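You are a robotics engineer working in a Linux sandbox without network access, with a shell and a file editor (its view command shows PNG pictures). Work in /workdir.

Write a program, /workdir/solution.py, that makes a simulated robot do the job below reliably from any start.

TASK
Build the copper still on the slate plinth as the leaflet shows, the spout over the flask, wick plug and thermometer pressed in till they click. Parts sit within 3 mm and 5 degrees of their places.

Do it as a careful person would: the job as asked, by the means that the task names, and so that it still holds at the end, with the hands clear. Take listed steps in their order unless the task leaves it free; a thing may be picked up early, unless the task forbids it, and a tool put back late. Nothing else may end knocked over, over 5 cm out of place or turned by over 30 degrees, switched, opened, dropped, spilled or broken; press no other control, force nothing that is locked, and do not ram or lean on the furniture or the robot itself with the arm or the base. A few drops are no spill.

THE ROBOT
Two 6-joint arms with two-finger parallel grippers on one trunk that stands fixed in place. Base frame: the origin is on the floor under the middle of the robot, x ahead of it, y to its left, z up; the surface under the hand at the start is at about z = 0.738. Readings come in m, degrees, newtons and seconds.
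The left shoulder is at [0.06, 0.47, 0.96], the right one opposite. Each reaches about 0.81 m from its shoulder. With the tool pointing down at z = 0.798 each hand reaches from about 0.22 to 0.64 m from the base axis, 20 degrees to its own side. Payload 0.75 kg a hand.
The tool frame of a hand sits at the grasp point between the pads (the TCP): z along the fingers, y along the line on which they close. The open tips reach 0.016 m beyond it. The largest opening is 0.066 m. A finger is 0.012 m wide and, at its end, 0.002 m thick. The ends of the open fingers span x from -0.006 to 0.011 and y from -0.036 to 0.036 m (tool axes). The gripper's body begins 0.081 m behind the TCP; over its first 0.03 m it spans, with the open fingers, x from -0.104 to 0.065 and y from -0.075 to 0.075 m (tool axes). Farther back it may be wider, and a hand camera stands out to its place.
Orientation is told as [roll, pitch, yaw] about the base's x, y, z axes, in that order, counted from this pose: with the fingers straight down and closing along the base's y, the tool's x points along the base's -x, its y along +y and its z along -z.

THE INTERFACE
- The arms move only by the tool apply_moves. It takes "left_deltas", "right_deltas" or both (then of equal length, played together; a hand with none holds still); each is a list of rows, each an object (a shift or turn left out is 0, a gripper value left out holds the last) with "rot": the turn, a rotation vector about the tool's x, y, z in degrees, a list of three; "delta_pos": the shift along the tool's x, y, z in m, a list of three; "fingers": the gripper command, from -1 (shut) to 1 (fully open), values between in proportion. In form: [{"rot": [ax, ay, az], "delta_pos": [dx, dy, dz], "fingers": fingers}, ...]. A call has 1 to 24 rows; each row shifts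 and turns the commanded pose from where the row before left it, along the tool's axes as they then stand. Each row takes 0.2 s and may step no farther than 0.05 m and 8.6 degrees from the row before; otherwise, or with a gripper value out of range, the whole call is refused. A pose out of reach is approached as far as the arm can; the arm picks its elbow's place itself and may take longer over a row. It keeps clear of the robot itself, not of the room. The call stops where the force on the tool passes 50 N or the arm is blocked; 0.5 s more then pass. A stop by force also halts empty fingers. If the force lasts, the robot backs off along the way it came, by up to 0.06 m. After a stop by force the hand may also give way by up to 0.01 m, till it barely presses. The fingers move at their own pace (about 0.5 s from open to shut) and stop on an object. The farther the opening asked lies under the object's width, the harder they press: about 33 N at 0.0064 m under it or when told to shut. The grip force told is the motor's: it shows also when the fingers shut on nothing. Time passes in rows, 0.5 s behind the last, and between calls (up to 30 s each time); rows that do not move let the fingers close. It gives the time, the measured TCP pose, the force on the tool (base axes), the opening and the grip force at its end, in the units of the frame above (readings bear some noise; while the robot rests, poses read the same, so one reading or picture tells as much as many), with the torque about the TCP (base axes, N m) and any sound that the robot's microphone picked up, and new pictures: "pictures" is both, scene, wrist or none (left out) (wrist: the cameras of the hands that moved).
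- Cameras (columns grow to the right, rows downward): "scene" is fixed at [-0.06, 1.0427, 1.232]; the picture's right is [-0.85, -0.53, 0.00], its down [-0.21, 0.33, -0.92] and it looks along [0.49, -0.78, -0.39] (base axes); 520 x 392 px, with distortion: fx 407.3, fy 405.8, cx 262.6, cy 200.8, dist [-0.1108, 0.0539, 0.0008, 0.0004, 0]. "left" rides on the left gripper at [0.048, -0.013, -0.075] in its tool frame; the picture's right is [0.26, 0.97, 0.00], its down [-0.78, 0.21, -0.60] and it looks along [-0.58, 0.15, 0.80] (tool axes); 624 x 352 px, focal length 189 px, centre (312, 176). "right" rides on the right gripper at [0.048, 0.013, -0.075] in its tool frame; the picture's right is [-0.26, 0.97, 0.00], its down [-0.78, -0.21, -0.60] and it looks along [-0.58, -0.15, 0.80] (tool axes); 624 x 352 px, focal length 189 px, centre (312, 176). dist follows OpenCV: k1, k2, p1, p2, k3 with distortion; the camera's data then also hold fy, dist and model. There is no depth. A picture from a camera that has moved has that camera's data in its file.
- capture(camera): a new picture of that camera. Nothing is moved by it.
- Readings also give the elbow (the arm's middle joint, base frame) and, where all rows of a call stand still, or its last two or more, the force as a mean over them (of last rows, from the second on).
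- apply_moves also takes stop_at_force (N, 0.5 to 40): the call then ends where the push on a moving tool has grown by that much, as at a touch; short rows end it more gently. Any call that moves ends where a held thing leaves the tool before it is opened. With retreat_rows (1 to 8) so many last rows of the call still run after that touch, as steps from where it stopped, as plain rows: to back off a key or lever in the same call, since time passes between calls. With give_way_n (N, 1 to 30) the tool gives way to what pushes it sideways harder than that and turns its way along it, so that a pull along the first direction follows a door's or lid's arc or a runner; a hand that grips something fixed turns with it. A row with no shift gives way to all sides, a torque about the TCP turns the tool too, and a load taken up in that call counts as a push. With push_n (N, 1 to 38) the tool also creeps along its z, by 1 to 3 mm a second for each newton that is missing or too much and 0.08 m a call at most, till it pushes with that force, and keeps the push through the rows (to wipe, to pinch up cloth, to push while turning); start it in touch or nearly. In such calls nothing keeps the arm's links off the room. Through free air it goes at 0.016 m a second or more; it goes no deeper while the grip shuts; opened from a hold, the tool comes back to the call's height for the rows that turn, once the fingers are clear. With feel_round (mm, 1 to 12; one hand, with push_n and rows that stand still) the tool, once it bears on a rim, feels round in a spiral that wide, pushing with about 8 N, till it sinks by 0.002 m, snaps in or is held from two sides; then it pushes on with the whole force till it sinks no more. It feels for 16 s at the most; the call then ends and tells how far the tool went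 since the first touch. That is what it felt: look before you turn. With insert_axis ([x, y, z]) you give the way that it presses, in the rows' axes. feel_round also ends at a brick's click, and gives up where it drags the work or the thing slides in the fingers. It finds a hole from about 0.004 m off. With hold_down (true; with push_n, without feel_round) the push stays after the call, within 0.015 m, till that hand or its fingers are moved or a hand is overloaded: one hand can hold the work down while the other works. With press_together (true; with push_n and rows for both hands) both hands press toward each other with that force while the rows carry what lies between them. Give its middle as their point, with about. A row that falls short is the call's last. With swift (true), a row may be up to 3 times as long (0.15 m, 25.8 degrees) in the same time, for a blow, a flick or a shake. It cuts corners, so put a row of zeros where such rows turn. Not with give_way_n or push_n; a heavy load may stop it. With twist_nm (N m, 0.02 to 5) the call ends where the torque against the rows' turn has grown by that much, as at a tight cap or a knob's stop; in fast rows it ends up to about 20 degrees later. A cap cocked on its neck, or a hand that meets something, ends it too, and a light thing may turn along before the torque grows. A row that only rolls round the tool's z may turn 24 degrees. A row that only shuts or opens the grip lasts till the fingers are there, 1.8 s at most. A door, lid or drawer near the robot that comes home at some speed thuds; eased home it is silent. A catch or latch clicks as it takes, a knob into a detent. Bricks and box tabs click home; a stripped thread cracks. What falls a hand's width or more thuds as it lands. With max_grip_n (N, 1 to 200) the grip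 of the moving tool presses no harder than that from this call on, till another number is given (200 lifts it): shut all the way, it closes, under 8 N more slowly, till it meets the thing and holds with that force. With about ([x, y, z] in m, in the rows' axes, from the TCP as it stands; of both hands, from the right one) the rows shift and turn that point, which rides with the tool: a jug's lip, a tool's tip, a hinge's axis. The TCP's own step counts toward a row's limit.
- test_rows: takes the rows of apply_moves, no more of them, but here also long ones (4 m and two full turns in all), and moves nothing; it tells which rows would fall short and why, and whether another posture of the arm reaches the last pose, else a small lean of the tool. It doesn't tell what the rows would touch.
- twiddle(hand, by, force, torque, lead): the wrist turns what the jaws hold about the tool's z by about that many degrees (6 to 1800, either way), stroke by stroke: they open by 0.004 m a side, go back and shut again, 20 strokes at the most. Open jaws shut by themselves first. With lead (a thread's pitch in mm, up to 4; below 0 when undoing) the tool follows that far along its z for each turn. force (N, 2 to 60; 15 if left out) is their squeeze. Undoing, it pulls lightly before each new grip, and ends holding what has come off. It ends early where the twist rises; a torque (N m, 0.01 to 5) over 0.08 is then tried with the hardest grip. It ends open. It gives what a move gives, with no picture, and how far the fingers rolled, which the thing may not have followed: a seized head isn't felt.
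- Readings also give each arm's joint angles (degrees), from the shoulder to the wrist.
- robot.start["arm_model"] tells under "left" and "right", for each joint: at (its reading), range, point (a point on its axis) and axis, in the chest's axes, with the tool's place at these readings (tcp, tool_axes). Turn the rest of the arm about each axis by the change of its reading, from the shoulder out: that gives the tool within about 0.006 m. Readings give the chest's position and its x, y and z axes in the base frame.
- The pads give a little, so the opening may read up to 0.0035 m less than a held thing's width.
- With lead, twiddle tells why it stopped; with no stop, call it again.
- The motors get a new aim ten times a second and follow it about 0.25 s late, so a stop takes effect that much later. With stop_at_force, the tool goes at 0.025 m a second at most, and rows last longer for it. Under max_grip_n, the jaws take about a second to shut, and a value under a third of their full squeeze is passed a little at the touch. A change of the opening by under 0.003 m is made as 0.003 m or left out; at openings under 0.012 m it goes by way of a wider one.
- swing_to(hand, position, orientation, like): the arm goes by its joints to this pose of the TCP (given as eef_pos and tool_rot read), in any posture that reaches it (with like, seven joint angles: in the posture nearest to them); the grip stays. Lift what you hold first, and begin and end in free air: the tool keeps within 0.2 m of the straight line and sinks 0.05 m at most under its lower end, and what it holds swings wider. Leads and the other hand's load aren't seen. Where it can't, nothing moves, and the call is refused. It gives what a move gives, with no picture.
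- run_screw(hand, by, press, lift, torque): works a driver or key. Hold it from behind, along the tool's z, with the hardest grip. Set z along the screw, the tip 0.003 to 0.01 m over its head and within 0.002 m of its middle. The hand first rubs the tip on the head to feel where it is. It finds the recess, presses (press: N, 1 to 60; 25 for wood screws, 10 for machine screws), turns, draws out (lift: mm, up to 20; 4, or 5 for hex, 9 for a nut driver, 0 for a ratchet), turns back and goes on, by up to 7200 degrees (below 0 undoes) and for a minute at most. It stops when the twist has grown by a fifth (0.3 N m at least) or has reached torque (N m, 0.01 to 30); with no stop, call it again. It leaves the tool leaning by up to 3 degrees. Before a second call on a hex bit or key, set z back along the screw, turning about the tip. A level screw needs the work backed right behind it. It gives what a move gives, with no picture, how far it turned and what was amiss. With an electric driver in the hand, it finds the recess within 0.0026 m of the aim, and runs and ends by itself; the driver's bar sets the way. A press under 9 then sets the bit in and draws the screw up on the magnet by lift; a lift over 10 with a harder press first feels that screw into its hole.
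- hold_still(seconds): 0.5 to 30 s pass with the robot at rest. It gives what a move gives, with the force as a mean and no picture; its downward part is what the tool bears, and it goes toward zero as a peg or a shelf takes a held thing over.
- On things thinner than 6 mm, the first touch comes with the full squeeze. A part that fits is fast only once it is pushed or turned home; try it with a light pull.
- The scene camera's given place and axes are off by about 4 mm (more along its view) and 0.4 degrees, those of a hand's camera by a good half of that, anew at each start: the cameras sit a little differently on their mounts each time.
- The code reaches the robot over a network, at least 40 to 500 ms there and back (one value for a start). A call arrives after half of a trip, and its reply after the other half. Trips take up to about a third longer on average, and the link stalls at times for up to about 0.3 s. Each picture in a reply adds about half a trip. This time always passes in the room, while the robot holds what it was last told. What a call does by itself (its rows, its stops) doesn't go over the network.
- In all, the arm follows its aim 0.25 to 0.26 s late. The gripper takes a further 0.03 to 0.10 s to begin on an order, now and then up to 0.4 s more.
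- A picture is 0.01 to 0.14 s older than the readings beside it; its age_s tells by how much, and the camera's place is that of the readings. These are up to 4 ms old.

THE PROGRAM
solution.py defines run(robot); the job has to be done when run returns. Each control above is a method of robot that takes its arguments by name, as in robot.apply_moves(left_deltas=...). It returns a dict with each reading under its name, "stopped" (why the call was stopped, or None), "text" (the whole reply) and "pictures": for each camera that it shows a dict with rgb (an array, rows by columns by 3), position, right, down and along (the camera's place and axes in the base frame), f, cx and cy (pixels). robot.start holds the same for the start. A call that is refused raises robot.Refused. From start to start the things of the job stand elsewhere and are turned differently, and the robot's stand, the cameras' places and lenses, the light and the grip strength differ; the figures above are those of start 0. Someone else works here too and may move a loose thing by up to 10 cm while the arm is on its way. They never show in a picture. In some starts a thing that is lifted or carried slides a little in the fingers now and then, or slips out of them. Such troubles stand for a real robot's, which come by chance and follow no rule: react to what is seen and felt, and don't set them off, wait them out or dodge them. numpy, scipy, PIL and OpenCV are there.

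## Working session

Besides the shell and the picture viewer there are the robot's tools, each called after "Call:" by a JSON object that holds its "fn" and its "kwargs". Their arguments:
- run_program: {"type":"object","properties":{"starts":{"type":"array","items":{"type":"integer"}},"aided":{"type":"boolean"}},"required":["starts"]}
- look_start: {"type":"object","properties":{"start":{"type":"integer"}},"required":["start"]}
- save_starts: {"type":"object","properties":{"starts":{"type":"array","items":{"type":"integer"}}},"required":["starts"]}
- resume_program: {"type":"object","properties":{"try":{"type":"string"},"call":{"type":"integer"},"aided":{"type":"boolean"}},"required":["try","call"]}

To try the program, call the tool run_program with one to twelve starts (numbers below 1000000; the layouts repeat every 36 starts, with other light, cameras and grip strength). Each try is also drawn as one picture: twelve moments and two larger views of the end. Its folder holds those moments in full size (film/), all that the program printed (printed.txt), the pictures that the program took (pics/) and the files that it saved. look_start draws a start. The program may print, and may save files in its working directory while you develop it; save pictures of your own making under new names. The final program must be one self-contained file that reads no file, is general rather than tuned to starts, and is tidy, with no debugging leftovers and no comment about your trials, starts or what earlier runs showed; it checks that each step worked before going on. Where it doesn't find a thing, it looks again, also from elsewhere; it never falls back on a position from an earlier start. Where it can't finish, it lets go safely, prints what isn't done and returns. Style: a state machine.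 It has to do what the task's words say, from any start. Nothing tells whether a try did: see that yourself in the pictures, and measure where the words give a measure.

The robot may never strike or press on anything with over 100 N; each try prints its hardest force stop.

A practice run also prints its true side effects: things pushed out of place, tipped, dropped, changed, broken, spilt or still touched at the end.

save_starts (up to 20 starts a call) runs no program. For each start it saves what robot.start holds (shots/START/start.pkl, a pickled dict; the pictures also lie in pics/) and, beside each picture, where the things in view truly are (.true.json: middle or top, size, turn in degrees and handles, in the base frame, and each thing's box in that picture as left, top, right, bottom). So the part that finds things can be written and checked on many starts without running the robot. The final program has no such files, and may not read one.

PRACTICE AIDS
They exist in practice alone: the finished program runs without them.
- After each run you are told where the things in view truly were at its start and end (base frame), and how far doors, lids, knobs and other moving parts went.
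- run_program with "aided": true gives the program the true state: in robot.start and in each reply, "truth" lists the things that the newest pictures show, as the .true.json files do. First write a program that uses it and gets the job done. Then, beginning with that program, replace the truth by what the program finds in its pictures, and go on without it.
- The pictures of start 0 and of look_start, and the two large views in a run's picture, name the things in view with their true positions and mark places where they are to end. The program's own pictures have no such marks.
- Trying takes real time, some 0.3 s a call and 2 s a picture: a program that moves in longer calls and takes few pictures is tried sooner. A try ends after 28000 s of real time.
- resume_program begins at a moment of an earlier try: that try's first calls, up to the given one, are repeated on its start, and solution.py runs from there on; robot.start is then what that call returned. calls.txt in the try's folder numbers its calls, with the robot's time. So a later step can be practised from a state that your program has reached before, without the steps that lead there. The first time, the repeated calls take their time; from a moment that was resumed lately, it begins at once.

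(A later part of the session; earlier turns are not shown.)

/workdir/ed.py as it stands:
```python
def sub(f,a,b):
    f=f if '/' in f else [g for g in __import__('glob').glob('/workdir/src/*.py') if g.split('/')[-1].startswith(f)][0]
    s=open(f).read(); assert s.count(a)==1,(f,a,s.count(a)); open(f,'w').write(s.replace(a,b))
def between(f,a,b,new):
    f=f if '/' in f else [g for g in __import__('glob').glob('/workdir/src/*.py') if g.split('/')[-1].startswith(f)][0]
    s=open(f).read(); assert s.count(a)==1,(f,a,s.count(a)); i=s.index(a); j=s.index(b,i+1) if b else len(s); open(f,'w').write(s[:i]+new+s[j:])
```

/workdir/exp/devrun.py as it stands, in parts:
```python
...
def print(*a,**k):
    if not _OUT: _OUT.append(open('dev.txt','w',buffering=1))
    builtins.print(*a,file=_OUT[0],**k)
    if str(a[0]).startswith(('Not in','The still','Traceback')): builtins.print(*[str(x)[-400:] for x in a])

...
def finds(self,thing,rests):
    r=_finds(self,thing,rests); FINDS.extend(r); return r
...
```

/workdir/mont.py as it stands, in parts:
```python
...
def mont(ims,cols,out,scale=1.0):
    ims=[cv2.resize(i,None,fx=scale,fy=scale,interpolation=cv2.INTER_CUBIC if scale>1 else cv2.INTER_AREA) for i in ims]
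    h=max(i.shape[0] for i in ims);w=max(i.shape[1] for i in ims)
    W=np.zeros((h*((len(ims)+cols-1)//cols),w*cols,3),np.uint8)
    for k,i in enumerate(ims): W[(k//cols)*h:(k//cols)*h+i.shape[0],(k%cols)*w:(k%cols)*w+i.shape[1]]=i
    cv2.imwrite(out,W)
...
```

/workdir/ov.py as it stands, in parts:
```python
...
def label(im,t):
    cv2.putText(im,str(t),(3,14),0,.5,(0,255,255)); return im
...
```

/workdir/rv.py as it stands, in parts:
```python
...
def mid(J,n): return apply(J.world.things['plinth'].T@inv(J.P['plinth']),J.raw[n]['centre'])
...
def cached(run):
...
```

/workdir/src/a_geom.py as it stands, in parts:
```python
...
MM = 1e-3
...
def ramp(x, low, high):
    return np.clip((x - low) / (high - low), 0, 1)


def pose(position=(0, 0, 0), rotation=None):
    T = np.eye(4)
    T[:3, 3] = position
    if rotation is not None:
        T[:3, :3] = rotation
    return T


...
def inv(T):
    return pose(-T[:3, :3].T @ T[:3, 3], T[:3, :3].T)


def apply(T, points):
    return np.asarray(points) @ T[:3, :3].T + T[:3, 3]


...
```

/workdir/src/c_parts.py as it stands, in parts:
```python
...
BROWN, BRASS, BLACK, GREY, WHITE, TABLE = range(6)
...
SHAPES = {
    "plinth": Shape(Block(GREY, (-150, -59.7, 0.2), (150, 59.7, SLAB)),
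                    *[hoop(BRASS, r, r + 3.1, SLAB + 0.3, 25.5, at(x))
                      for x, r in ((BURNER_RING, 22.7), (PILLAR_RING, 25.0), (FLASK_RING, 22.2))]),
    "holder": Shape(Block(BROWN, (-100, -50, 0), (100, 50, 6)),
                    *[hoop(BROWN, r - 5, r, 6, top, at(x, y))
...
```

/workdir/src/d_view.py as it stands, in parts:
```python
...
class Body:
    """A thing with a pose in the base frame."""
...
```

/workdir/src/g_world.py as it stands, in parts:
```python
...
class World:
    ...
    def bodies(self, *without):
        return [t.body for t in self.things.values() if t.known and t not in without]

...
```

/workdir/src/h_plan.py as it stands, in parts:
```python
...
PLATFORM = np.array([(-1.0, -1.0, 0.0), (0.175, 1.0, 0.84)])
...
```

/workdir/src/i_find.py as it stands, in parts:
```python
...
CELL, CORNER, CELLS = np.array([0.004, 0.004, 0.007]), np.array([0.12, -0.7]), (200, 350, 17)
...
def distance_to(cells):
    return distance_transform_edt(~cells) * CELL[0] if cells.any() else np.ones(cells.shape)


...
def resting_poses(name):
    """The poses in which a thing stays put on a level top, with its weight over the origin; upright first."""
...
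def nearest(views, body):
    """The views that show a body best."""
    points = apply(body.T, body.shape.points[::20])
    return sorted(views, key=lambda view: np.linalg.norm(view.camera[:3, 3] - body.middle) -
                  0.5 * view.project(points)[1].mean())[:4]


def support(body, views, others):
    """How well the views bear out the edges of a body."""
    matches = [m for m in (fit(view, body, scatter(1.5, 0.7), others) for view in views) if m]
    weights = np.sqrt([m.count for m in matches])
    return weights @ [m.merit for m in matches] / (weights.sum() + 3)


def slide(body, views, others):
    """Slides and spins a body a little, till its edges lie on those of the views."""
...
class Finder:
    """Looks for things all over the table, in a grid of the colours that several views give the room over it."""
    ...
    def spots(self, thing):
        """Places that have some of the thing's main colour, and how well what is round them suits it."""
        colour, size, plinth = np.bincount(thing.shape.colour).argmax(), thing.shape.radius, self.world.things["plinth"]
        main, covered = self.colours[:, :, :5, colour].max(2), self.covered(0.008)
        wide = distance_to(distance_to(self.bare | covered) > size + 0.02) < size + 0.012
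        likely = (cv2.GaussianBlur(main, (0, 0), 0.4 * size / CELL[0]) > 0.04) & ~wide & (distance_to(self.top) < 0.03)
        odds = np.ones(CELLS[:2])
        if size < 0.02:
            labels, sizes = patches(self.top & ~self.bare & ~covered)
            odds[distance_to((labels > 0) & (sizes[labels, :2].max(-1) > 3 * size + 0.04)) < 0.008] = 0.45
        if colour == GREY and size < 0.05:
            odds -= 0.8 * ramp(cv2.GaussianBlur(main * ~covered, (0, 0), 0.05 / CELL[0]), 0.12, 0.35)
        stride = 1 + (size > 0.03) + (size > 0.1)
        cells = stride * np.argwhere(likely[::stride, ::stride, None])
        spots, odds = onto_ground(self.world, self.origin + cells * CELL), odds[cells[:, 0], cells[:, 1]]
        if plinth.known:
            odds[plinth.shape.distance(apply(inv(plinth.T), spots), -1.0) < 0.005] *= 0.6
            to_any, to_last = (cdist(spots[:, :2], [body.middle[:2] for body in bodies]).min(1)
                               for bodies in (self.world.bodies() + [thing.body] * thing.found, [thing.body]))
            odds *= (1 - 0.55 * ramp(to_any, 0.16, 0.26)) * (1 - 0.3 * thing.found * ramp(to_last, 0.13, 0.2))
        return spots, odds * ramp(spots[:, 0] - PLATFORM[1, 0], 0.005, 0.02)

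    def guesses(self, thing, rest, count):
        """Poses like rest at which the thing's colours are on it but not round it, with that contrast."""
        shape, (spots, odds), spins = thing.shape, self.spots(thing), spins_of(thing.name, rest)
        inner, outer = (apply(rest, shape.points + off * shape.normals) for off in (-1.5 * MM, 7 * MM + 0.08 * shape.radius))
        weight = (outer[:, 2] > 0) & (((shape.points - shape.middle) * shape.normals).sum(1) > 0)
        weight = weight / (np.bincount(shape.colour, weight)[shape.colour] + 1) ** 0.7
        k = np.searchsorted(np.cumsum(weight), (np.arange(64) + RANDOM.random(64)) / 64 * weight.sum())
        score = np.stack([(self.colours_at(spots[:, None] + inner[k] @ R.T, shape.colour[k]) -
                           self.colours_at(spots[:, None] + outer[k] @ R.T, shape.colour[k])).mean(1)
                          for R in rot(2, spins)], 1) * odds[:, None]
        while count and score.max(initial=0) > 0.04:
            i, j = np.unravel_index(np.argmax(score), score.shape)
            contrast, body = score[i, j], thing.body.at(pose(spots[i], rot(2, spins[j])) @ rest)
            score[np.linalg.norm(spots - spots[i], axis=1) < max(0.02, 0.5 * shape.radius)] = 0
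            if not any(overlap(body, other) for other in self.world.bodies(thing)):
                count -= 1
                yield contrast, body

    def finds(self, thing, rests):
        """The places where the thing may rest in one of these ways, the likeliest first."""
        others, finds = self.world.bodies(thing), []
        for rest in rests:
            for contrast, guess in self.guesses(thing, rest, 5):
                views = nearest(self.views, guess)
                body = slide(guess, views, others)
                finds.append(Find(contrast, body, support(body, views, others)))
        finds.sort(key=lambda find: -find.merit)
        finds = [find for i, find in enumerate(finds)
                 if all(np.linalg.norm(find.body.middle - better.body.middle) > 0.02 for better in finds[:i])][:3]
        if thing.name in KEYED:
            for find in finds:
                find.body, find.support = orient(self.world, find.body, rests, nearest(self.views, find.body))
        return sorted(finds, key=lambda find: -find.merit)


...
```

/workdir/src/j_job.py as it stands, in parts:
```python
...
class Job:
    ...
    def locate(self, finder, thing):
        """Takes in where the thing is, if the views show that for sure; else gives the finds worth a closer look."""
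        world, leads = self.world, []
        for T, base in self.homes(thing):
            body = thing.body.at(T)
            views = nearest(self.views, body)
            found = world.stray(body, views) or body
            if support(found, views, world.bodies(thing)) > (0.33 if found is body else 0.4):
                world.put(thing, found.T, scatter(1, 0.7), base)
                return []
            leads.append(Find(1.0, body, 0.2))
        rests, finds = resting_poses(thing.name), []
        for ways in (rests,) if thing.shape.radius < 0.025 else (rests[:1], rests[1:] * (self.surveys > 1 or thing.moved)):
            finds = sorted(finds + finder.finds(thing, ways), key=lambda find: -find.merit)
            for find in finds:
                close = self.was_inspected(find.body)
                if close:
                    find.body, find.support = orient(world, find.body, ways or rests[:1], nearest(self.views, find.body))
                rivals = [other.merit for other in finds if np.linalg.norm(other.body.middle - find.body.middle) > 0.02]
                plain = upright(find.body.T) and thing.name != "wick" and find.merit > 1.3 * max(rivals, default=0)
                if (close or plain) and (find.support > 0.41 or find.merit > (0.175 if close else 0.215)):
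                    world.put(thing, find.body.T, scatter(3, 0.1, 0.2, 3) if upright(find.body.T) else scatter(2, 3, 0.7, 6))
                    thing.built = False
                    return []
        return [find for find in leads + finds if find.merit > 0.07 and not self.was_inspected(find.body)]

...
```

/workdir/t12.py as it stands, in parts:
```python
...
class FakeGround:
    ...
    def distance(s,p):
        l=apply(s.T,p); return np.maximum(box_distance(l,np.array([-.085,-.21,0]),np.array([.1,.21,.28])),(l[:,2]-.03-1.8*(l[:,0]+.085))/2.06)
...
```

```bash
cd /workdir && cat > z.py <<'E'
from rv import *
J=cached('036_start94'); W=J.world
print([n for n,t in W.things.items() if not t.known])
m=mid(J,'flask'); print(m, W.floor, PLATFORM)
F=Finder(W,J.views); th=W.things['flask']
colour, size = np.bincount(th.shape.colour).argmax(), th.shape.radius
print(colour,size)
main, covered = F.colours[:, :, :5, colour].max(2), F.covered(0.008)
wide = distance_to(distance_to(F.bare | covered) > size + 0.02) < size + 0.012
bl=cv2.GaussianBlur(main, (0, 0), 0.4 * size / CELL[0])
pen=0.8 * ramp(cv2.GaussianBlur(main * ~covered, (0, 0), 0.05 / CELL[0]), 0.12, 0.35)
c=tuple(np.round((m-F.origin)/CELL).astype(int)[:2])
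print(main[c],wide[c],bl[c],pen[c],distance_to(F.top)[c],F.bare[c])
def im(a): 
    a=np.dstack([a]*3) if a.ndim==2 else a
    a=(np.clip(a,0,1)*255).astype(np.uint8).copy(); cv2.circle(a,(int(c[1]),int(c[0])),10,(255,0,0),1); return a[::-1,::-1].copy()
ims=[label(im(x.astype(float)),n) for x,n in((main,'main'),(wide,'wide'),(pen,'pen'),(F.top,'top'),(F.bare,'bare'),(covered,'cov'))]
mont(ims,3,'v/o.png',1.4)
b=Body('flask',SHAPES['flask'],pose(m-SHAPES['flask'].middle))
mont([v.rgb for v in nearest(J.views,b)],2,'v/o2.png')
E
python z.py
```

```text
['flask', 'wick']
[ 0.26 -0.43  0.77] 0.7412166849478681 [[-1.   -1.    0.  ]
 [ 0.17  1.    0.84]]
3 0.04002503266703817
0.3568301 False 0.13537568 0.0 0.0 True
```

View /workdir/v/o.png

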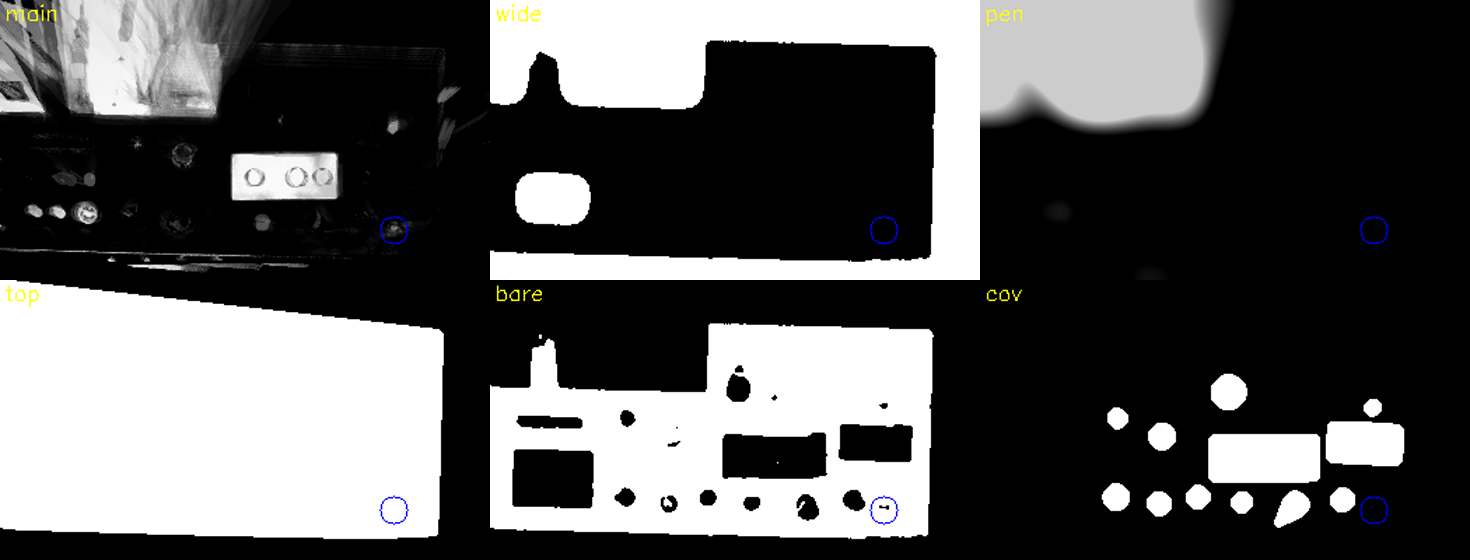

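View /workdir/v/o2.png

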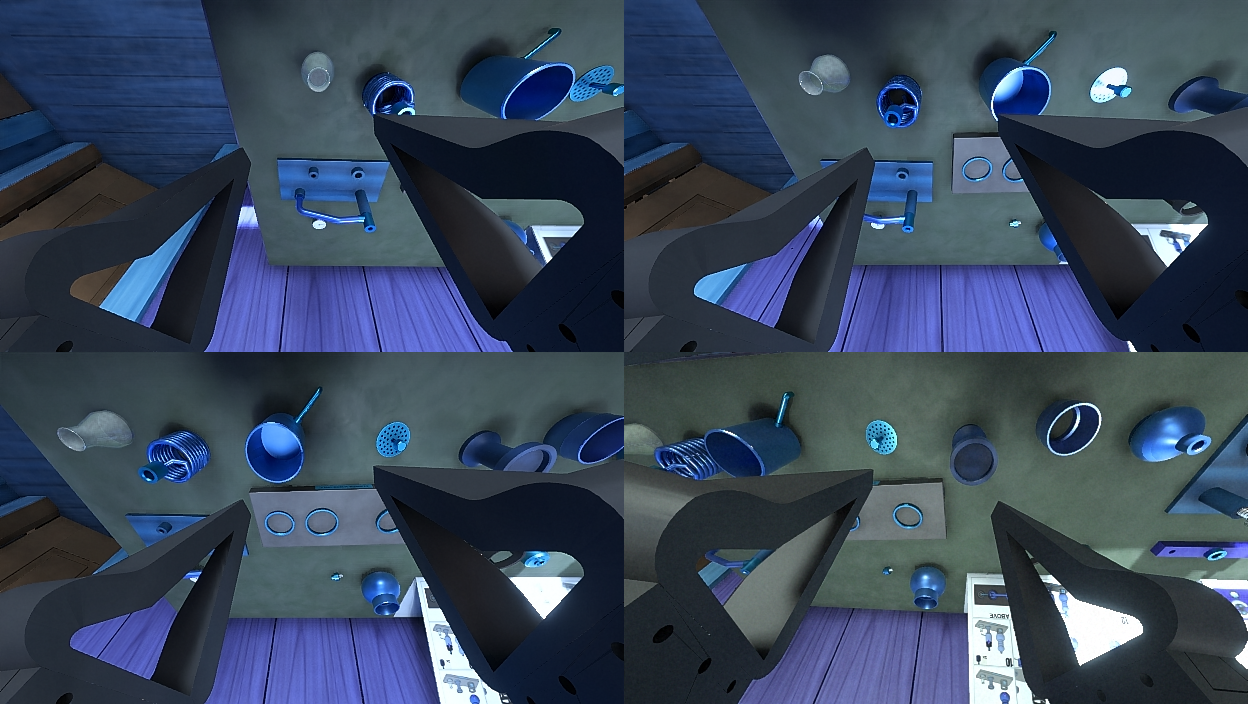

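```bash
cd /workdir && cat > z.py <<'E'
from rv import *
J=cached('036_start94'); W=J.world
m=mid(J,'flask')
F=Finder(W,J.views); th=W.things['flask']
others=W.bodies(th)
for c,g in F.guesses(th,resting_poses('flask')[0],25):
    views=nearest(F.views,g); b=slide(g,views,others)
    print('%.3f'%c,g.middle,'%.0f'%(np.linalg.norm(g.middle-m)/MM),'%.2f'%support(b,views,others))
E
python z.py; cat d13.py | head -40; ls cache runs | tr '\n' ' '
```

```text
0.194 [0.36 0.01 0.79] 451 0.12
0.153 [ 0.36 -0.13  0.79] 312 0.12
0.143 [0.43 0.01 0.79] 472 0.12
0.136 [ 0.36 -0.19  0.79] 260 0.13
0.135 [ 0.36 -0.01  0.79] 428 0.12
0.134 [ 0.36 -0.06  0.79] 381 0.10
0.130 [0.4  0.02 0.79] 469 0.14
0.128 [ 0.36 -0.08  0.79] 358 0.07
0.128 [ 0.36 -0.11  0.79] 335 0.10
0.125 [ 0.43 -0.24  0.79] 258 0.08
0.103 [ 0.36 -0.16  0.79] 290 0.10
0.101 [ 0.36 -0.04  0.79] 404 0.10
0.093 [ 0.42 -0.08  0.79] 378 0.08
0.085 [ 0.62 -0.56  0.77] 389 0.15
0.084 [ 0.44 -0.18  0.79] 307 0.10
0.079 [ 0.4  -0.24  0.79] 238 0.24
0.079 [ 0.36 -0.21  0.79] 238 0.13
0.072 [0.21 0.44 0.77] 873 0.04
0.070 [ 0.27 -0.44  0.77] 21 0.58
0.068 [ 0.44 -0.07  0.79] 402 0.03
0.067 [ 0.36 -0.24  0.79] 217 0.15
0.065 [ 0.43 -0.13  0.79] 342 0.06
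0.065 [ 0.25 -0.43  0.77] 12 0.61
0.065 [0.41 0.43 0.77] 868 0.20
0.065 [ 0.43 -0.1   0.79] 370 0.09
from rv import *
for run in RUNS[int(sys.argv[1])::2]:
    J=cached(run); W=J.world; o=[]; miss=[n for n,t in W.things.items() if not t.known]
    bad=[n for n,t in W.things.items() if t.known and n in J.raw and np.linalg.norm(t.body.middle-mid(J,n))>.015]
    for n in ('flask','thermometer','wick'): W.things[n].known=False
    F=Finder(W,J.views)
    for n in ('flask','thermometer','wick'):
        R=F.finds(W.things[n],resting_poses(n)[:1 if n=='flask' else None])
        o.append(n[:4]+' '+' '.join(('*' if np.linalg.norm(r.body.middle-mid(J,n))<.015 else '')+f'{r.contrast*100:.0f},{r.support*100:.0f}' for r in R[:3]))
    print(run[4:],'|'.join(o),miss,'BAD' if bad else '',*bad,flush=True)
cache: 017_start38.pkl 017_start39.pkl 017_start41.pkl 017_start42.pkl 017_start43.pkl 017_start46.pkl 017_start52.pkl 017_start53.pkl 017_start55.pkl 017_start57.pkl 017_start60.pkl 017_start67.pkl 018_start0.pkl 018_start12.pkl 018_start5.pkl 018_start9.pkl 019_start1.pkl 024_start41.pkl 036_start94.pkl leads.pkl lookidx.pkl  runs: 003_start2 004_start4 005_start4 007_start7 008_start27 009_start30 010_start30 011_start30 012_start30 013_start18 014_start18 014_start9 015_start1 015_start2 015_start3 015_start4 016_start0 016_start12 016_start16 016_start25 016_start5 016_start9 017_start38 017_start39 017_start41 017_start42 017_start43 017_start46 017_start52 017_start53 017_start55 017_start57 017_start60 017_start67 018_start0 018_start12 018_start5 018_start9 019_start1 019_start11 019_start14 019_start23 019_start33 019_start8 020_start45 020_start48 020_start49 021_start38 021_start46 021_start48 021_start57 021_start64 022_start46 023_start38 023_start53 023_start57 023_start64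 023_start67 024_start37 024_start38 024_start40 024_start41 024_start57 025_start72 025_start73 025_start75 025_start78 025_start79 026_start79 027_start79 028_start79 029_start75 029_start77 029_start78 029_start79 029_start93 030_start104 030_start80 030_start88 030_start91 030_start93 031_start104 031_start80 031_start81 031_start86 031_start93 032_start93 033_start93 034_start93 035_start93 036_start87 036_start90 036_start92 036_start94 036_start95 
```

```bash
cd /workdir && cp -r src old/src_ctx13a && cat > e.py <<'E'
from ed import *
sub('i_','''            odds[plinth.shape.distance(apply(inv(plinth.T), spots), -1.0) < 0.005] *= 0.6
''','''            odds[plinth.shape.distance(apply(inv(plinth.T), spots), -1.0) < 0.005] *= 0.25 if colour == GREY else 0.6
''')
sub('i_','''score.max(initial=0) > 0.04:''','''score.max(initial=0) > 0.03:''')
sub('i_','''    def finds(self, thing, rests):
        """The places where the thing may rest in one of these ways, the likeliest first."""''','''    def finds(self, thing, rests, count):
        """Of so many guesses for each way to rest, the places where the thing may be, the likeliest first."""''')
sub('i_','''self.guesses(thing, rest, 5)''','''self.guesses(thing, rest, count)''')
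sub('j_','''finder.finds(thing, ways)''','''finder.finds(thing, ways, 3 + 3 * self.surveys)''')
E
python e.py; sed -i "s/\[:1 if n=='flask' else None\])/[:1 if n=='flask' else None],6)/; s/for run in RUNS\[/for run in (RUNS+['019_start1','024_start41','036_start94'])[/" d13.py; cat pall.sh; (python d13.py 0 > o1.txt & python d13.py 1 > o2.txt; wait); cat o1.txt o2.txt; cat src/c_parts.py
```

```text
#!/bin/bash
(python $1 $(seq 0 17) > o1.txt 2>&1 &  python $1 $(seq 18 35) > o2.txt 2>&1; wait); cat o1.txt o2.txt
start38 flas *36,36 24,19 11,24|ther *37,52 21,24 12,22|wick *37,28 10,27 21,16 ['flask', 'wick'] 
start41 flas *18,54 9,17 10,12|ther 26,19 21,19 26,17|wick *43,31 22,18 14,20 ['wick', 'thermometer'] 
start43 flas *41,39 7,24 16,12|ther *41,53 29,18 4,11|wick *47,31 16,24 18,22 ['wick'] 
start52 flas *36,54 17,10 15,10|ther *39,52 34,18 15,15|wick *53,29 18,28 16,28 ['wick'] 
start55 flas *45,24 29,12 9,19|ther *32,45 24,17 13,22|wick *42,32 18,35 19,17 ['flask', 'wick'] 
start60 flas *58,39 26,14 14,8|ther *46,48 39,14 8,17|wick *40,28 15,20 10,22 ['flask', 'wick'] 
start0 flas *50,38 21,12 11,17|ther *47,45 24,21 13,18|wick *45,27 17,24 17,19 ['flask', 'wick'] 
start9 flas *45,47 17,14 9,15|ther *38,50 29,14 7,5|wick *39,35 11,33 22,22 ['wick'] 
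start1 flas *31,39 6,19 23,8|ther *46,32 43,17 7,16|wick *47,32 21,17 24,15 ['wick'] 
start94 flas *8,63 10,24 7,20|ther *24,60 10,23 11,19|wick *44,34 18,38 21,15 ['flask', 'wick'] 
start39 flas *46,36 26,20 32,10|ther *32,36 44,21 40,15|wick 24,23 26,19 15,19 ['holder', 'flask', 'wick', 'sieve', 'pipe', 'thermometer'] 
start42 flas *42,55 15,13 19,12|ther *43,51 8,32 25,14|wick *59,39 16,23 14,24 ['wick'] 
start46 flas *43,47 25,18 12,17|ther *42,53 13,34 33,17|wick *52,39 12,30 17,18 ['wick'] 
start53 flas *48,46 8,8 8,7|ther *15,35 23,28 34,21|wick *30,30 12,33 13,24 ['holder', 'wick', 'cooler', 'coil', 'pipe', 'thermometer'] 
start57 flas *38,33 38,17 12,6|ther *40,51 20,20 14,14|wick *49,29 11,33 33,16 ['flask', 'wick'] 
start67 flas *56,52 15,16 11,12|ther *48,52 23,21 9,22|wick *47,45 14,22 21,13 ['wick'] 
start5 flas *45,45 16,10 11,9|ther 17,25 *35,17 27,15|wick *47,32 13,24 22,17 ['wick', 'thermometer'] 
start12 flas *17,40 33,14 13,19|ther *34,42 14,17 18,14|wick *54,30 19,39 24,22 ['flask', 'wick'] 
start41 flas *19,56 12,10 8,13|ther 22,19 23,17 16,21|wick *44,35 16,19 16,13 ['wick', 'thermometer'] 


# ---------------------------------------------------------------- the kit (sizes in mm)

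BROWN, BRASS, BLACK, GREY, WHITE, TABLE = range(6)
SLAB, BURNER_RING, PILLAR_RING, FLASK_RING, PIPE_SPAN = 20.0, -85.0, 35.0, 108.0, 120.0


def at(x=0.0, y=0.0, z=0.0, rotation=None):
    return pose(np.array([x, y, z]) * MM, rotation)


def hoop(stuff, inner, outer, low, high, frame=None, **edges):
    return Lathe(stuff, [(inner, low), (outer, low), (outer, high), (inner, high), (inner, low)], frame, **edges)


SHAPES = {
    "plinth": Shape(Block(GREY, (-150, -59.7, 0.2), (150, 59.7, SLAB)),
                    *[hoop(BRASS, r, r + 3.1, SLAB + 0.3, 25.5, at(x))
                      for x, r in ((BURNER_RING, 22.7), (PILLAR_RING, 25.0), (FLASK_RING, 22.2))]),
    "holder": Shape(Block(BROWN, (-100, -50, 0), (100, 50, 6)),
                    *[hoop(BROWN, r - 5, r, 6, top, at(x, y))
                      for x, y, r, top in ((-60, 25, 10, 66), (60, 25, 10, 19.5), (-45, -28, 11, 17.3), (35, -28, 8.8, 21.7))]),
    "burner": Shape(Lathe(BRASS, [(0, 0), (21, 0), (21, 18.3), (18.2, 22.8), (9.6, 24), (9.6, 28), (6.9, 28), (5.9, 26.6),
                                  (5.9, 16), (0, 16)])),
    "flask": Shape(Lathe(GREY, [(0, 0), *curve((20.6, 0), (21.3, 7), (20.8, 15), (16.1, 29), (11.7, 43), (10.9, 52),
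                                               (12.3, 62)), (0, 62)])),
    "pillar": Shape(Lathe(BROWN, [(0, 0), (24.1, 0), (24.1, 9), (13.9, 19.6), (13.9, 62.8), (26, 70.1), (26, 82),
                                  (20.8, 82), (20.8, 74.2), (0, 74.2)])),
    "wick": Shape(Lathe(BRASS, [(0, 0), (3.8, 0), (5.4, 1.2), (5.4, 8.3), (9.55, 8.3), (9.55, 17.4), (8, 18.6), (0, 18.6)]),
                  Lathe(WHITE, [(0, 18.6), (3.1, 18.6), (3.1, 26), (0, 26)]), spacing=1.5),
    "stove": Shape(hoop(BLACK, 27.1, 30.1, 0, 11.6), hoop(BLACK, 27.2, 30, 44, 58),
                   hoop(BLACK, 27.7, 29.4, 11.6, 44, rims=False, limbs=False)),
    "boiler": Shape(Lathe(BROWN, [(0, 0), (25.5, 0), (25.5, 7.9),
                                  *curve((33.4, 7.9), (40.5, 19), (42, 32), (36, 50), (26.1, 60.1), pieces=3),
                                  (26.1, 80), (24.3, 80), (24.3, 59.6), (19.2, 59.6), (19.2, 10), (0, 10)])),
    "sieve": Shape(Lathe(BRASS, [(0, 0), (22.5, 0), (22.5, 2), (2.6, 2), (2.6, 22.4), (6.1, 22.4), (6.1, 33.2), (4.7, 34.8),
                                 (0, 34.8)]), spacing=2),
    "column": Shape(Lathe(BROWN, [(20.4, 0), (22.6, 0), (22.6, 9.8), (26, 9.8), (26, 50), (24, 50), (24, 11), (20.4, 11),
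                                   (20.4, 0)])),
    "dome": Shape(Lathe(BROWN, [(0, 0), (22.8, 0), (22.8, 9.9),
                                 *curve((26.5, 9.9), (30, 23.5), (25.3, 36), (15.1, 45), (9, 50.1), pieces=3),
                                 (9, 64), (5.7, 64), (5.7, 50), (0, 50)])),
    "cooler": Shape(Lathe(BROWN, [(0, 0), (19.3, 0), (19.3, 8.2), (29.6, 8.2), (29.6, 79), (30.6, 81), (30.6, 83),
                                   (28.3, 83), (28.3, 10.5), (0, 10.5)]),
                    rod(BRASS, 2.2, (29.6, 0, 21), (71.7, 0, 18.2)), rod(BRASS, 2.2, (71.7, 0, 18.2), (73.4, 0, 6.5))),
    "coil": Shape(hoop(BROWN, 21.8, 26, 0, 57),
                  Lathe(BRASS, [(0, 74), (8.9, 74), (8.9, 94), (5.7, 94), (5.7, 80), (0, 80)])),
    "pipe": Shape(Lathe(BRASS, [(0, 44), (2.9, 44), (3.9, 45), (3.9, 54), (8.8, 54), (8.8, 82), (4.2, 82), (4.2, 68), (0, 68)]),
                  rod(BRASS, 6.4, (8, 0, 62), (16.3, 0, 62)),
                  *[rod(BROWN, 5.7, a, b) for a, b in pairwise([(16.3, 0, 62.3), (47, 0, 65.6), (52, 0, 65.4), (110.7, 0, 48.7),
                                                                (117.1, 0, 43.9), (120, 0, 37.1), (120, 0, 18.5)])],
                  Lathe(BRASS, [(0, 0), (2.9, 0), (3.9, 1), (3.9, 10.3), (7.2, 10.3), (7.2, 18.5), (0, 18.5)], at(PIPE_SPAN))),
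    "thermometer": Shape(Lathe(GREY, [(0, 0), (2.9, 0), (2.9, 15), (16, 15), (16, 25), (15.1, 26.7), (0, 26.7)]),
                         Lathe(WHITE, [(0, 26), (14, 26), (14, 26.8), (0, 26.8)], rims=False, limbs=False), spacing=2),
}
KEYED = ("plinth", "holder", "cooler", "pipe")       # the things that are not round
PIPE_IN_HOLDER = at(-60, 25, 12)
PIPE_FEET = np.array([(0, 0, 44), (PIPE_SPAN, 0, 0)]) * MM


@dataclass
class Step:
    """One step of the leaflet: where a part goes and how it is held."""
    name: str
    base: str               # the part that it sits on
    seat: np.ndarray        # its pose on that part
    depth: float            # how far it goes down into its seat
    over: float             # how far it goes down past other parts before that
    width: float            # its width where it is gripped
    band: float             # the height at which it is gripped
    reach: float            # how far the finger tips go past that place
    brim: float             # the highest place at which it can be gripped
    keyed: bool = False     # its turn about the upright matters
    head: float = 0.0       # of a plug that clicks in: the height at which it is pressed,
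    caught: float = 0.0     # the gap over its seat under which it stands in its hole,
    bears: tuple = ()       # and the forces (N) with which the gripping fingers press it before and after that
    play: float = 16.0      # by how much the open fingers are wider than it
    risk: float = 0.0       # what the planner charges for this grip
    endwise: bool = False   # the fingers close along its axis

    @property
    def clicks(self):
        return self.head > 0

    def kinds(self, head_down=False):
        """The step with each of its grips: the usual one, one that needs less room and, of a lying plug, one by its ends."""
        length = SHAPES[self.name].high[2] / MM
        sparing = replace(self, band=2 * self.band - self.brim if head_down else self.brim, reach=3, play=8, risk=4.0)
        by_ends = replace(self, width=length, band=length / 2, reach=5, play=12, risk=5.0, endwise=True)
        return [self, sparing] + [by_ends] * self.clicks


STEPS = [
    Step("burner", "plinth", at(BURNER_RING, 0, SLAB), 7, 0, 42, 15, 4, 15.5),
    Step("flask", "plinth", at(FLASK_RING, 0, SLAB), 7, 0, 23, 54, 9, 57),
    Step("pillar", "plinth", at(PILLAR_RING, 0, SLAB), 7, 0, 52, 76, 12, 78),
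    Step("wick", "burner", at(z=20), 8, 0, 19, 15.3, 4, 14.8, head=18.6, caught=5.7, bears=(19, 28), play=11),
    Step("stove", "plinth", at(BURNER_RING, 0, SLAB), 7, 39, 60, 51, 12, 54),
    Step("boiler", "stove", at(z=50), 8, 0, 52, 71, 8, 76),
    Step("sieve", "boiler", at(z=60), 20, 0, 12, 29, 8, 31),
    Step("column", "boiler", at(z=70), 10, 15, 52, 38, 14, 46),
    Step("dome", "column", at(z=40), 10, 0, 18, 58, 6, 60),
    Step("cooler", "pillar", at(z=74.2), 8, 0, 60, 66, 14, 75, keyed=True),
    Step("coil", "cooler", at(z=10.5), 72.5, 0, 18, 86, 8, 90),
    Step("pipe", "dome", at(z=10), 10, 0, 18, 76.5, 5, 78, keyed=True),
    Step("thermometer", "pipe", at(z=69.5), 12.5, 0, 32, 20.5, 9, 21.5, head=26.7, caught=7.3, bears=(12, 4)),
]
ORDER = {step.name: number for number, step in enumerate(STEPS)}
# The plinth can be towed by any of its rings; here the seat is that ring's place.
TOWS = [Step("plinth", "table", at(x), 0, 0, width, 27, 2.5, 27, keyed=True)
        for x, width in ((BURNER_RING, 51), (PILLAR_RING, 56.6), (FLASK_RING, 50.6))]
```

```bash
cd /workdir && cat src/g_world.py src/e_fit.py
```

```text
# ---------------------------------------------------------------- what is known of the room

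MOUNT = {hand: pose([0.0478, side * 0.0125, -0.0747], Rotation.from_matrix(np.array(
    [[-side * 0.2558, 0.9667, 0], [-0.7757, -side * 0.2052, -0.5968], [-0.577, -side * 0.1528, 0.8023]]).T).as_matrix())
    for hand, side in (("left", -1), ("right", 1))}
POSTURE_ERROR = np.array([0.15, 0.25, 0.25, 0.3, 0.3, 0.3])
ARM_ERROR = np.r_[1.2, 1.2, 1.2, 3, 3, 3, POSTURE_ERROR, [4 * MM] * 3]
BALL = unit(np.array([(x, y, z) for x in (-1, 0, 1) for y in (-1, 0, 1) for z in (-1, 0, 1) if x or y or z]))


class FingerEdges(Shape):
    """The outline of the open fingers, by which a camera's place on its hand is measured."""

    def __init__(self):
        lines = [(FINGER_TIP[0], FINGER_TIP[1], 0.1, 0.9, 6), (FINGER_TIP[3], FINGER_HEEL[3], 0.03, 0.8, 40),
                 (FINGER_TIP[0], FINGER_HEEL[0], 0.03, 0.7, 40)]
        points = np.vstack([a + np.linspace(s0, s1, n)[:, None] * (b - a) for a, b, s0, s1, n in lines])
        runs = np.vstack([np.tile(unit(b - a), (n, 1)) for a, b, _, _, n in lines])
        runs = np.vstack([runs, runs * [1, -1, 1]])
        self.creases = np.hstack([np.vstack(both_fingers(points, WIDEST)), runs, runs])
        self.solids = self.back = ()
        self.middle, self.radius = np.zeros(3), 0.0


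class Thing:
    """A pose that hangs on a parent (an arm, another thing or nothing), with six entries in the world's covariance."""

    def __init__(self, name, parent, local, index):
        self.name, self.parent, self.local, self.index = name, parent, local, slice(index, index + 6)
        self.shape = SHAPES.get(name)
        self.found = False          # it has been found once
        self.known = False          # its place is known now
        self.moved = False          # a hand has been at it
        self.built = False          # it sits where the leaflet shows it

    @property
    def T(self):
        return self.parent.T @ self.local if self.parent else self.local

    @property
    def body(self):
        return Body(self.name, self.shape, self.T)

    def own_jacobian(self, pivot):
        T = self.T
        R = T[:3, :3]
        return np.block([[R, np.cross(R.T, pivot - T[:3, 3]).T], [0 * R, R]])

    def jacobian(self, pivot):
        J = self.parent.jacobian(pivot) if self.parent else np.zeros((6, STATES))
        J[:, self.index] = self.own_jacobian(pivot)
        return J

    def correct(self, change):
        self.local = self.local @ pose(change[:3], turn(change[3:]))


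def sliding(arm, shift, lean, height, spin):
    """The covariance by which an arm's load may move about the line between the pads, told about the load's middle."""
    carried = np.eye(6)
    carried[:3, 3:] = np.cross(np.eye(3), arm.load.body.middle - apply(arm.T, FINGER_TIP[:2].mean(0))).T
    return carried @ scatter(shift, lean, height, spin, arm.T[:3, 1]) @ carried.T


class World:
    """One Kalman filter over the arms' errors, the cameras' mounts, the table and all things on it."""

    def __init__(self, robot):
        self.robot, self.P = robot, np.zeros((STATES, STATES))
        self.arms = [Arm(robot, "left", 0), Arm(robot, "right", 15)]
        indices = iter(range(30, STATES, 6))
        self.table = Thing("table", None, pose([0.45, 0, 0.74]), next(indices))
        self.P[self.table.index, self.table.index] = scatter(0, 0, height=10)
        self.things = {name: Thing(name, self.table, np.eye(4), next(indices)) for name in SHAPES}
        for arm in self.arms:
            self.P[arm.index, arm.index] = np.diag(ARM_ERROR) ** 2
            arm.camera = Thing("camera", arm, MOUNT[arm.hand], next(indices))
            self.P[arm.camera.index, arm.camera.index] = scatter(1.4, 0.25, height=3)
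        self.ground = None
        self.frames = [*self.arms, *[arm.camera for arm in self.arms], self.table, *self.things.values()]

    @property
    def floor(self):
        return self.table.T[2, 3]

    def other(self, arm):
        return self.arms[arm is self.arms[0]]

    def bodies(self, *without):
        return [t.body for t in self.things.values() if t.known and t not in without]

    # The filter.

    def update(self, H, S, step, after=0.0):
        """Takes in that the quantities H x, of covariance S, were found at step with the covariance after."""
        K = np.linalg.solve(S, H @ self.P).T
        self.P -= K @ (S - after) @ K.T
        self.P = (self.P + self.P.T) / 2
        change = K @ step
        for frame in self.frames:
            frame.correct(change[frame.index])

    def loosen(self, thing, S):
        """The thing may have moved: adds a covariance, told in base axes about its middle."""
        back = np.linalg.inv(thing.own_jacobian(thing.body.middle))
        self.P[thing.index, thing.index] += back @ S @ back.T

    def drift(self, arm, least=0.0):
        """The part of the arm's errors that goes with its posture changes as it moves."""
        keep = math.exp(-np.sum((arm.q - arm.settled_at) ** 2) / 35 ** 2 - least)
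        arm.settled_at, i = arm.q.copy(), slice(arm.index.start + 6, arm.index.start + 12)
        self.P[i] *= keep
        self.P[:, i] *= keep
        self.P[i, i] += np.diag(POSTURE_ERROR ** 2) * (1 - keep ** 2)
        arm.correct(np.r_[np.zeros(6), arm.errors[6:12] * (keep - 1), np.zeros(3)])

    def hang(self, thing, parent):
        """From now on the thing moves with that parent."""
        T = thing.T
        old = thing.jacobian(T[:3, 3]) - parent.jacobian(T[:3, 3])
        A = np.eye(STATES)
        A[thing.index] = np.linalg.solve(thing.own_jacobian(T[:3, 3]), old)
        self.P = A @ self.P @ A.T
        thing.parent, thing.local = parent, inv(parent.T) @ T

    def put(self, thing, T, S, parent=None):
        """Forgets where the thing was: it is at T, within the covariance S, on the parent or the table."""
        thing.parent = parent or self.table
        thing.local, thing.known, thing.found = inv(thing.parent.T) @ T, True, True
        self.P[thing.index] = self.P[:, thing.index] = 0
        self.loosen(thing, S)

    def tie(self, thing, frame, T, pivot, noise):
        """Takes in that the thing is at T, which moves with the frame, within the noise (about the pivot)."""
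        H = thing.jacobian(pivot) - frame.jacobian(pivot)
        carried = T @ inv(thing.T)
        self.update(H, H @ self.P @ H.T + noise, np.r_[apply(carried, pivot) - pivot, rotvec(carried)])

    def doubt(self, thing, frame, pivot):
        """The covariance of a thing's pose as seen from a frame."""
        H = thing.jacobian(pivot) - frame.jacobian(pivot)
        return H @ self.P @ H.T

    # Pictures.

    def shoot(self, arm):
        """A picture from the resting arm, with the readings that go with it."""
        reply = arm.send([{"delta_pos": [0.0, 0.0, 0.0]}], pictures="wrist")
        self.other(arm).read(reply)
        for each in self.arms:
            self.drift(each)
        return reply["pictures"][arm.hand]

    def picture(self, arm):
        """A new view, with the hands masked out."""
        shot = self.shoot(arm)
        other = self.other(arm)
        balls = [middle + radius * BALL for middle, radius in zip(*other.body_balls(other.angles))]
        view = View(shot, arm.camera.T, arm.fingers() + other.fingers() + balls)
        view.arm, view.q = arm, arm.q
        return view

    @contextmanager
    def recall(self, view):
        """Lets the arm stand, in thought, where it took the view."""
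        arm, now = view.arm, view.arm.q
        arm.q = view.q
        self.drift(arm)
        view.camera = arm.camera.T
        yield arm
        view.camera, arm.q = arm.camera.T, now
        self.drift(arm)

    def measure_mount(self, arm):
        """Finds the camera's place on the hand from the open fingers in its picture."""
        view = View(self.shoot(arm), arm.camera.T)
        H = arm.jacobian(arm.T[:3, 3]) - arm.camera.jacobian(arm.T[:3, 3])
        S = H @ self.P @ H.T + scatter(0.2, 0.05)
        match = fit(view, Body("fingers", FingerEdges(), arm.T), S)
        if match and match.support > 0.5:
            self.update(H, S, match.step, match.covariance)
            return True
        return False

    def match(self, view, thing, slack=None):
        """Fits one thing to the view and takes in the result; slack is a covariance by which it may have moved.

        Gives True if it is there, False if it isn't and None if the view can't tell."""
        arm, body = view.arm, thing.body
        view.camera = arm.camera.T
        others, sight = self.bodies(thing), body.middle - view.camera[:3, 3]
        distance, edges = np.linalg.norm(sight), Edges(view, body, others)
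        H = thing.jacobian(body.middle) - arm.camera.jacobian(body.middle)
        S = H @ self.P @ H.T + scatter(0.2 + 1.2 * distance, 0.02 / body.shape.radius,
                                       0.3 + distance * (2 + 0.2 / body.shape.radius), axis=sight / distance)
        match = fit(view, body, S, others, edges)
        if match and slack is not None and match.merit < 0.7:
            moved = fit(view, body, S + slack, others, edges)
            gain = 0.23 if thing.parent in self.arms and match.merit > 0.3 else 0.1
            if moved and moved.merit > max(match.merit + gain, 0.35):
                match, S = moved, S + slack
                self.loosen(thing, slack)
        if match is None or match.merit < 0.27:
            return False if match and match.count > 50 else None
        self.update(H, S, match.step, match.covariance)
        return True

    def absorb(self, view, slack):
        """Fits all known things to the view; gives what it told of each."""
        shown = [(len(Edges(view, t.body, self.bodies(t), cell=4)), t) for t in self.things.values() if t.known]
        seen = {thing: self.match(view, thing, slack.get(thing))
                for count, thing in sorted(shown, key=lambda pair: -pair[0]) if count >= 12}
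        view.camera = view.arm.camera.T
        return seen

    def look(self, arm, slack=None):
        """Takes a picture and fits all known things to it; gives the view and what it told of each."""
        view, slack = self.picture(arm), {self.things["holder"]: scatter(6, 0, 0, 5), **(slack or {})}
        for each in self.arms:
            if each.load:
                self.loosen(each.load, sliding(each, 0.2, 0.08, 0.05, 0.3) * (each is arm))
                slack[each.load] = sliding(each, 2.5, 3, 0.2, 9)
        return view, self.absorb(view, slack)

    def review(self, views):
        """Fits all known things to earlier views afresh; gives those that the views speak against."""
        for arm in self.arms:
            self.P[arm.index, arm.index] += np.diag(0.2 * ARM_ERROR) ** 2
        votes = {thing: 0 for thing in self.things.values() if thing.known}
        for thing in votes:
            self.loosen(thing, scatter(2, 0, 0, 1) if thing.parent is self.table else scatter(0.5, 0.2))
        for view in views:
            with self.recall(view):
                for thing, there in self.absorb(view, {}).items():
                    votes[thing] += {True: 1, False: -1, None: 0}[there]
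        return [thing for thing in votes if votes[thing] < 0]

    def stray(self, body, views):
        """The body at a pose nearby that the views bear out clearly better, if there is one."""
        others = self.bodies(self.things[body.name])

        def merit(candidate):
            return sum(m.merit for m in (fit(view, candidate, scatter(0.7, 0.5), others) for view in views) if m)

        matches = [fit(view, body.at(shifted(body.T, rise * UP)), scatter(4, 6), others) for view in views for rise in (0, 0.01)]
        best = max((match.body for match in matches if match), key=merit, default=body)
        return best if merit(best) > merit(body) + 0.09 * len(views) else None

    # Taking and leaving things.

    def take(self, arm, thing):
        """The fingers have shut on the thing: it rides along with them."""
        self.drift(arm, 0.03)
        self.hang(thing, arm)
        arm.load, thing.built = thing, False
        self.loosen(thing, sliding(arm, 0.4, 1.5, 2.0, 1.0))

    def square(self, arm, pad):
        """Takes in that the axis of the load runs square between the pads, at that point (in the tool frame)."""
        T, across, pad = arm.load.T, arm.T[:3, 1], apply(arm.T, pad)
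        axis = T[:3, 2]
        point = T[:3, 3] + axis * ((pad - T[:3, 3]) @ axis)
        squared = turn_between(axis, axis - across * (axis @ across))
        T = nudged(T, np.r_[across * ((pad - point) @ across), rotvec(squared)], point)
        noise = scatter(100, 0, 0.3, axis=across) + scatter(0, 100, 0, 0.5, axis=unit(np.cross(across, axis)))
        self.tie(arm.load, arm, T, point, noise)

    def leave(self, arm, parent):
        """The fingers have opened: the load stays on the parent."""
        self.drift(arm, 0.03)
        self.hang(arm.load, parent)
        arm.load = None

    def lay(self, thing):
        """Takes in that the thing rests on the table."""
        T, middle = thing.T, thing.body.middle
        if upright(T):
            T = nudged(T, np.r_[0, 0, 0, rotvec(turn_between(T[:3, 2], UP))], middle)
        T = shifted(T, (self.floor - thing.body.at(T).bottom) * UP)
        self.tie(thing, self.table, T, middle, scatter(100, 0.2 if upright(T) else 100, 0.3, 100))


# ---------------------------------------------------------------- fitting models to pictures

RANDOM = np.random.default_rng(0)


def scatter(shift, lean, height=None, spin=None, axis=UP):
    """Covariance of a pose: shift across and height along the axis (mm), lean and spin (degrees)."""
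    along = np.outer(axis, axis)
    across = np.eye(3) - along
    S = np.zeros((6, 6))
    S[:3, :3] = (across * shift ** 2 + along * (shift if height is None else height) ** 2) * MM ** 2
    S[3:, 3:] = (across * lean ** 2 + along * (lean if spin is None else spin) ** 2) * math.radians(1) ** 2
    return S


def scan(view, edges, steps, pivot, blur):
    """Scores many small rigid steps (rows of six) by the edge ridges under the moved edge points."""
    stride = 1 + len(edges) // 200
    points, doubled = edges.points[::stride], edges.doubled()[::stride].astype(np.float32)
    back = inv(view.camera)
    R = back[:3, :3] @ Rotation.from_rotvec(steps[:, 3:]).as_matrix()
    local = (points - pivot) @ R.transpose(0, 2, 1) + apply(back, pivot + steps[:, :3])[:, None]
    uv = view.pixels(local.astype(np.float32))
    ridges = sample(view.blurred(blur), uv[..., 0], uv[..., 1])
    inside = ((uv > 0) & (uv < view.size - 1)).all(-1)
    return ((ridges * doubled).sum(2) * inside).mean(1)


def search(view, edges, S, pivot, spread):
    """The step that suits the picture best, among those that the covariance S allows."""
    root = np.linalg.cholesky(S).T
    z = RANDOM.normal(size=(int(min(4000, 250 * spread)), 6)) * 1.2
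    blurs = [b for b in (5, 3, 2) if b < 0.7 * spread] + [1.2, 1.2]
    for blur in blurs:
        best = z[np.argsort(0.003 * (z * z).sum(1) - scan(view, edges, z @ root, pivot, blur))[:24]]
        z = np.repeat(best, 16, axis=0)
        z += RANDOM.normal(size=z.shape) * RANDOM.random((len(z), 1)) * min(0.7, 1.5 * blur / spread)
    return best[0] @ root


@dataclass
class Match:
    """A body fitted to a picture."""
    body: Body
    step: np.ndarray
    covariance: np.ndarray
    support: float
    count: int
    surprise: float

    @property
    def merit(self):
        return self.support - 0.006 * max(self.surprise - 6, 0)


def fit(view, body, S, others=(), edges=None):
    """Moves the body, within the covariance S, till its edges lie on the picture's. None if it is out of sight."""
    pivot, prior, step = body.middle, np.linalg.inv(S), np.zeros(6)
    edges = edges or Edges(view, body, others)
    if len(edges) < 15:
        return None
    J = edges.jacobian(pivot)
    spread = math.sqrt(np.mean(((J @ S) * J).sum(1)))
    if spread > 1.3:
        step = search(view, edges, S, pivot, spread)
    for reach in (4, 3, 2.5):
        if step.any():
            edges = Edges(view, body.at(nudged(body.T, step, pivot)), others)
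        if len(edges) < 15:
            return None
        J, d = edges.jacobian(pivot + step[:3]), np.zeros(6)
        offsets, weights = edges.peaks(view, reach)
        for sigma in np.geomspace(0.55 * reach, 0.22 * reach, 6):
            w = weights * np.exp(-0.5 * ((offsets - (J @ d)[:, None]) / sigma) ** 2)
            agree = w.max(1)
            w /= (w.sum(1, keepdims=True) + 0.15) * 3.0 * max(sigma, 0.7) ** 2
            H = J.T @ (J * w.sum(1)[:, None]) + prior
            d = np.linalg.solve(H, J.T @ (w * offsets).sum(1) - prior @ step)
        step = np.r_[step[:3] + d[:3], rotvec(turn(d[3:]) @ turn(step[3:]))]
    return Match(body.at(nudged(body.T, step, pivot)), step, np.linalg.inv(H), agree.mean(), len(edges),
                 step @ prior @ step)
```

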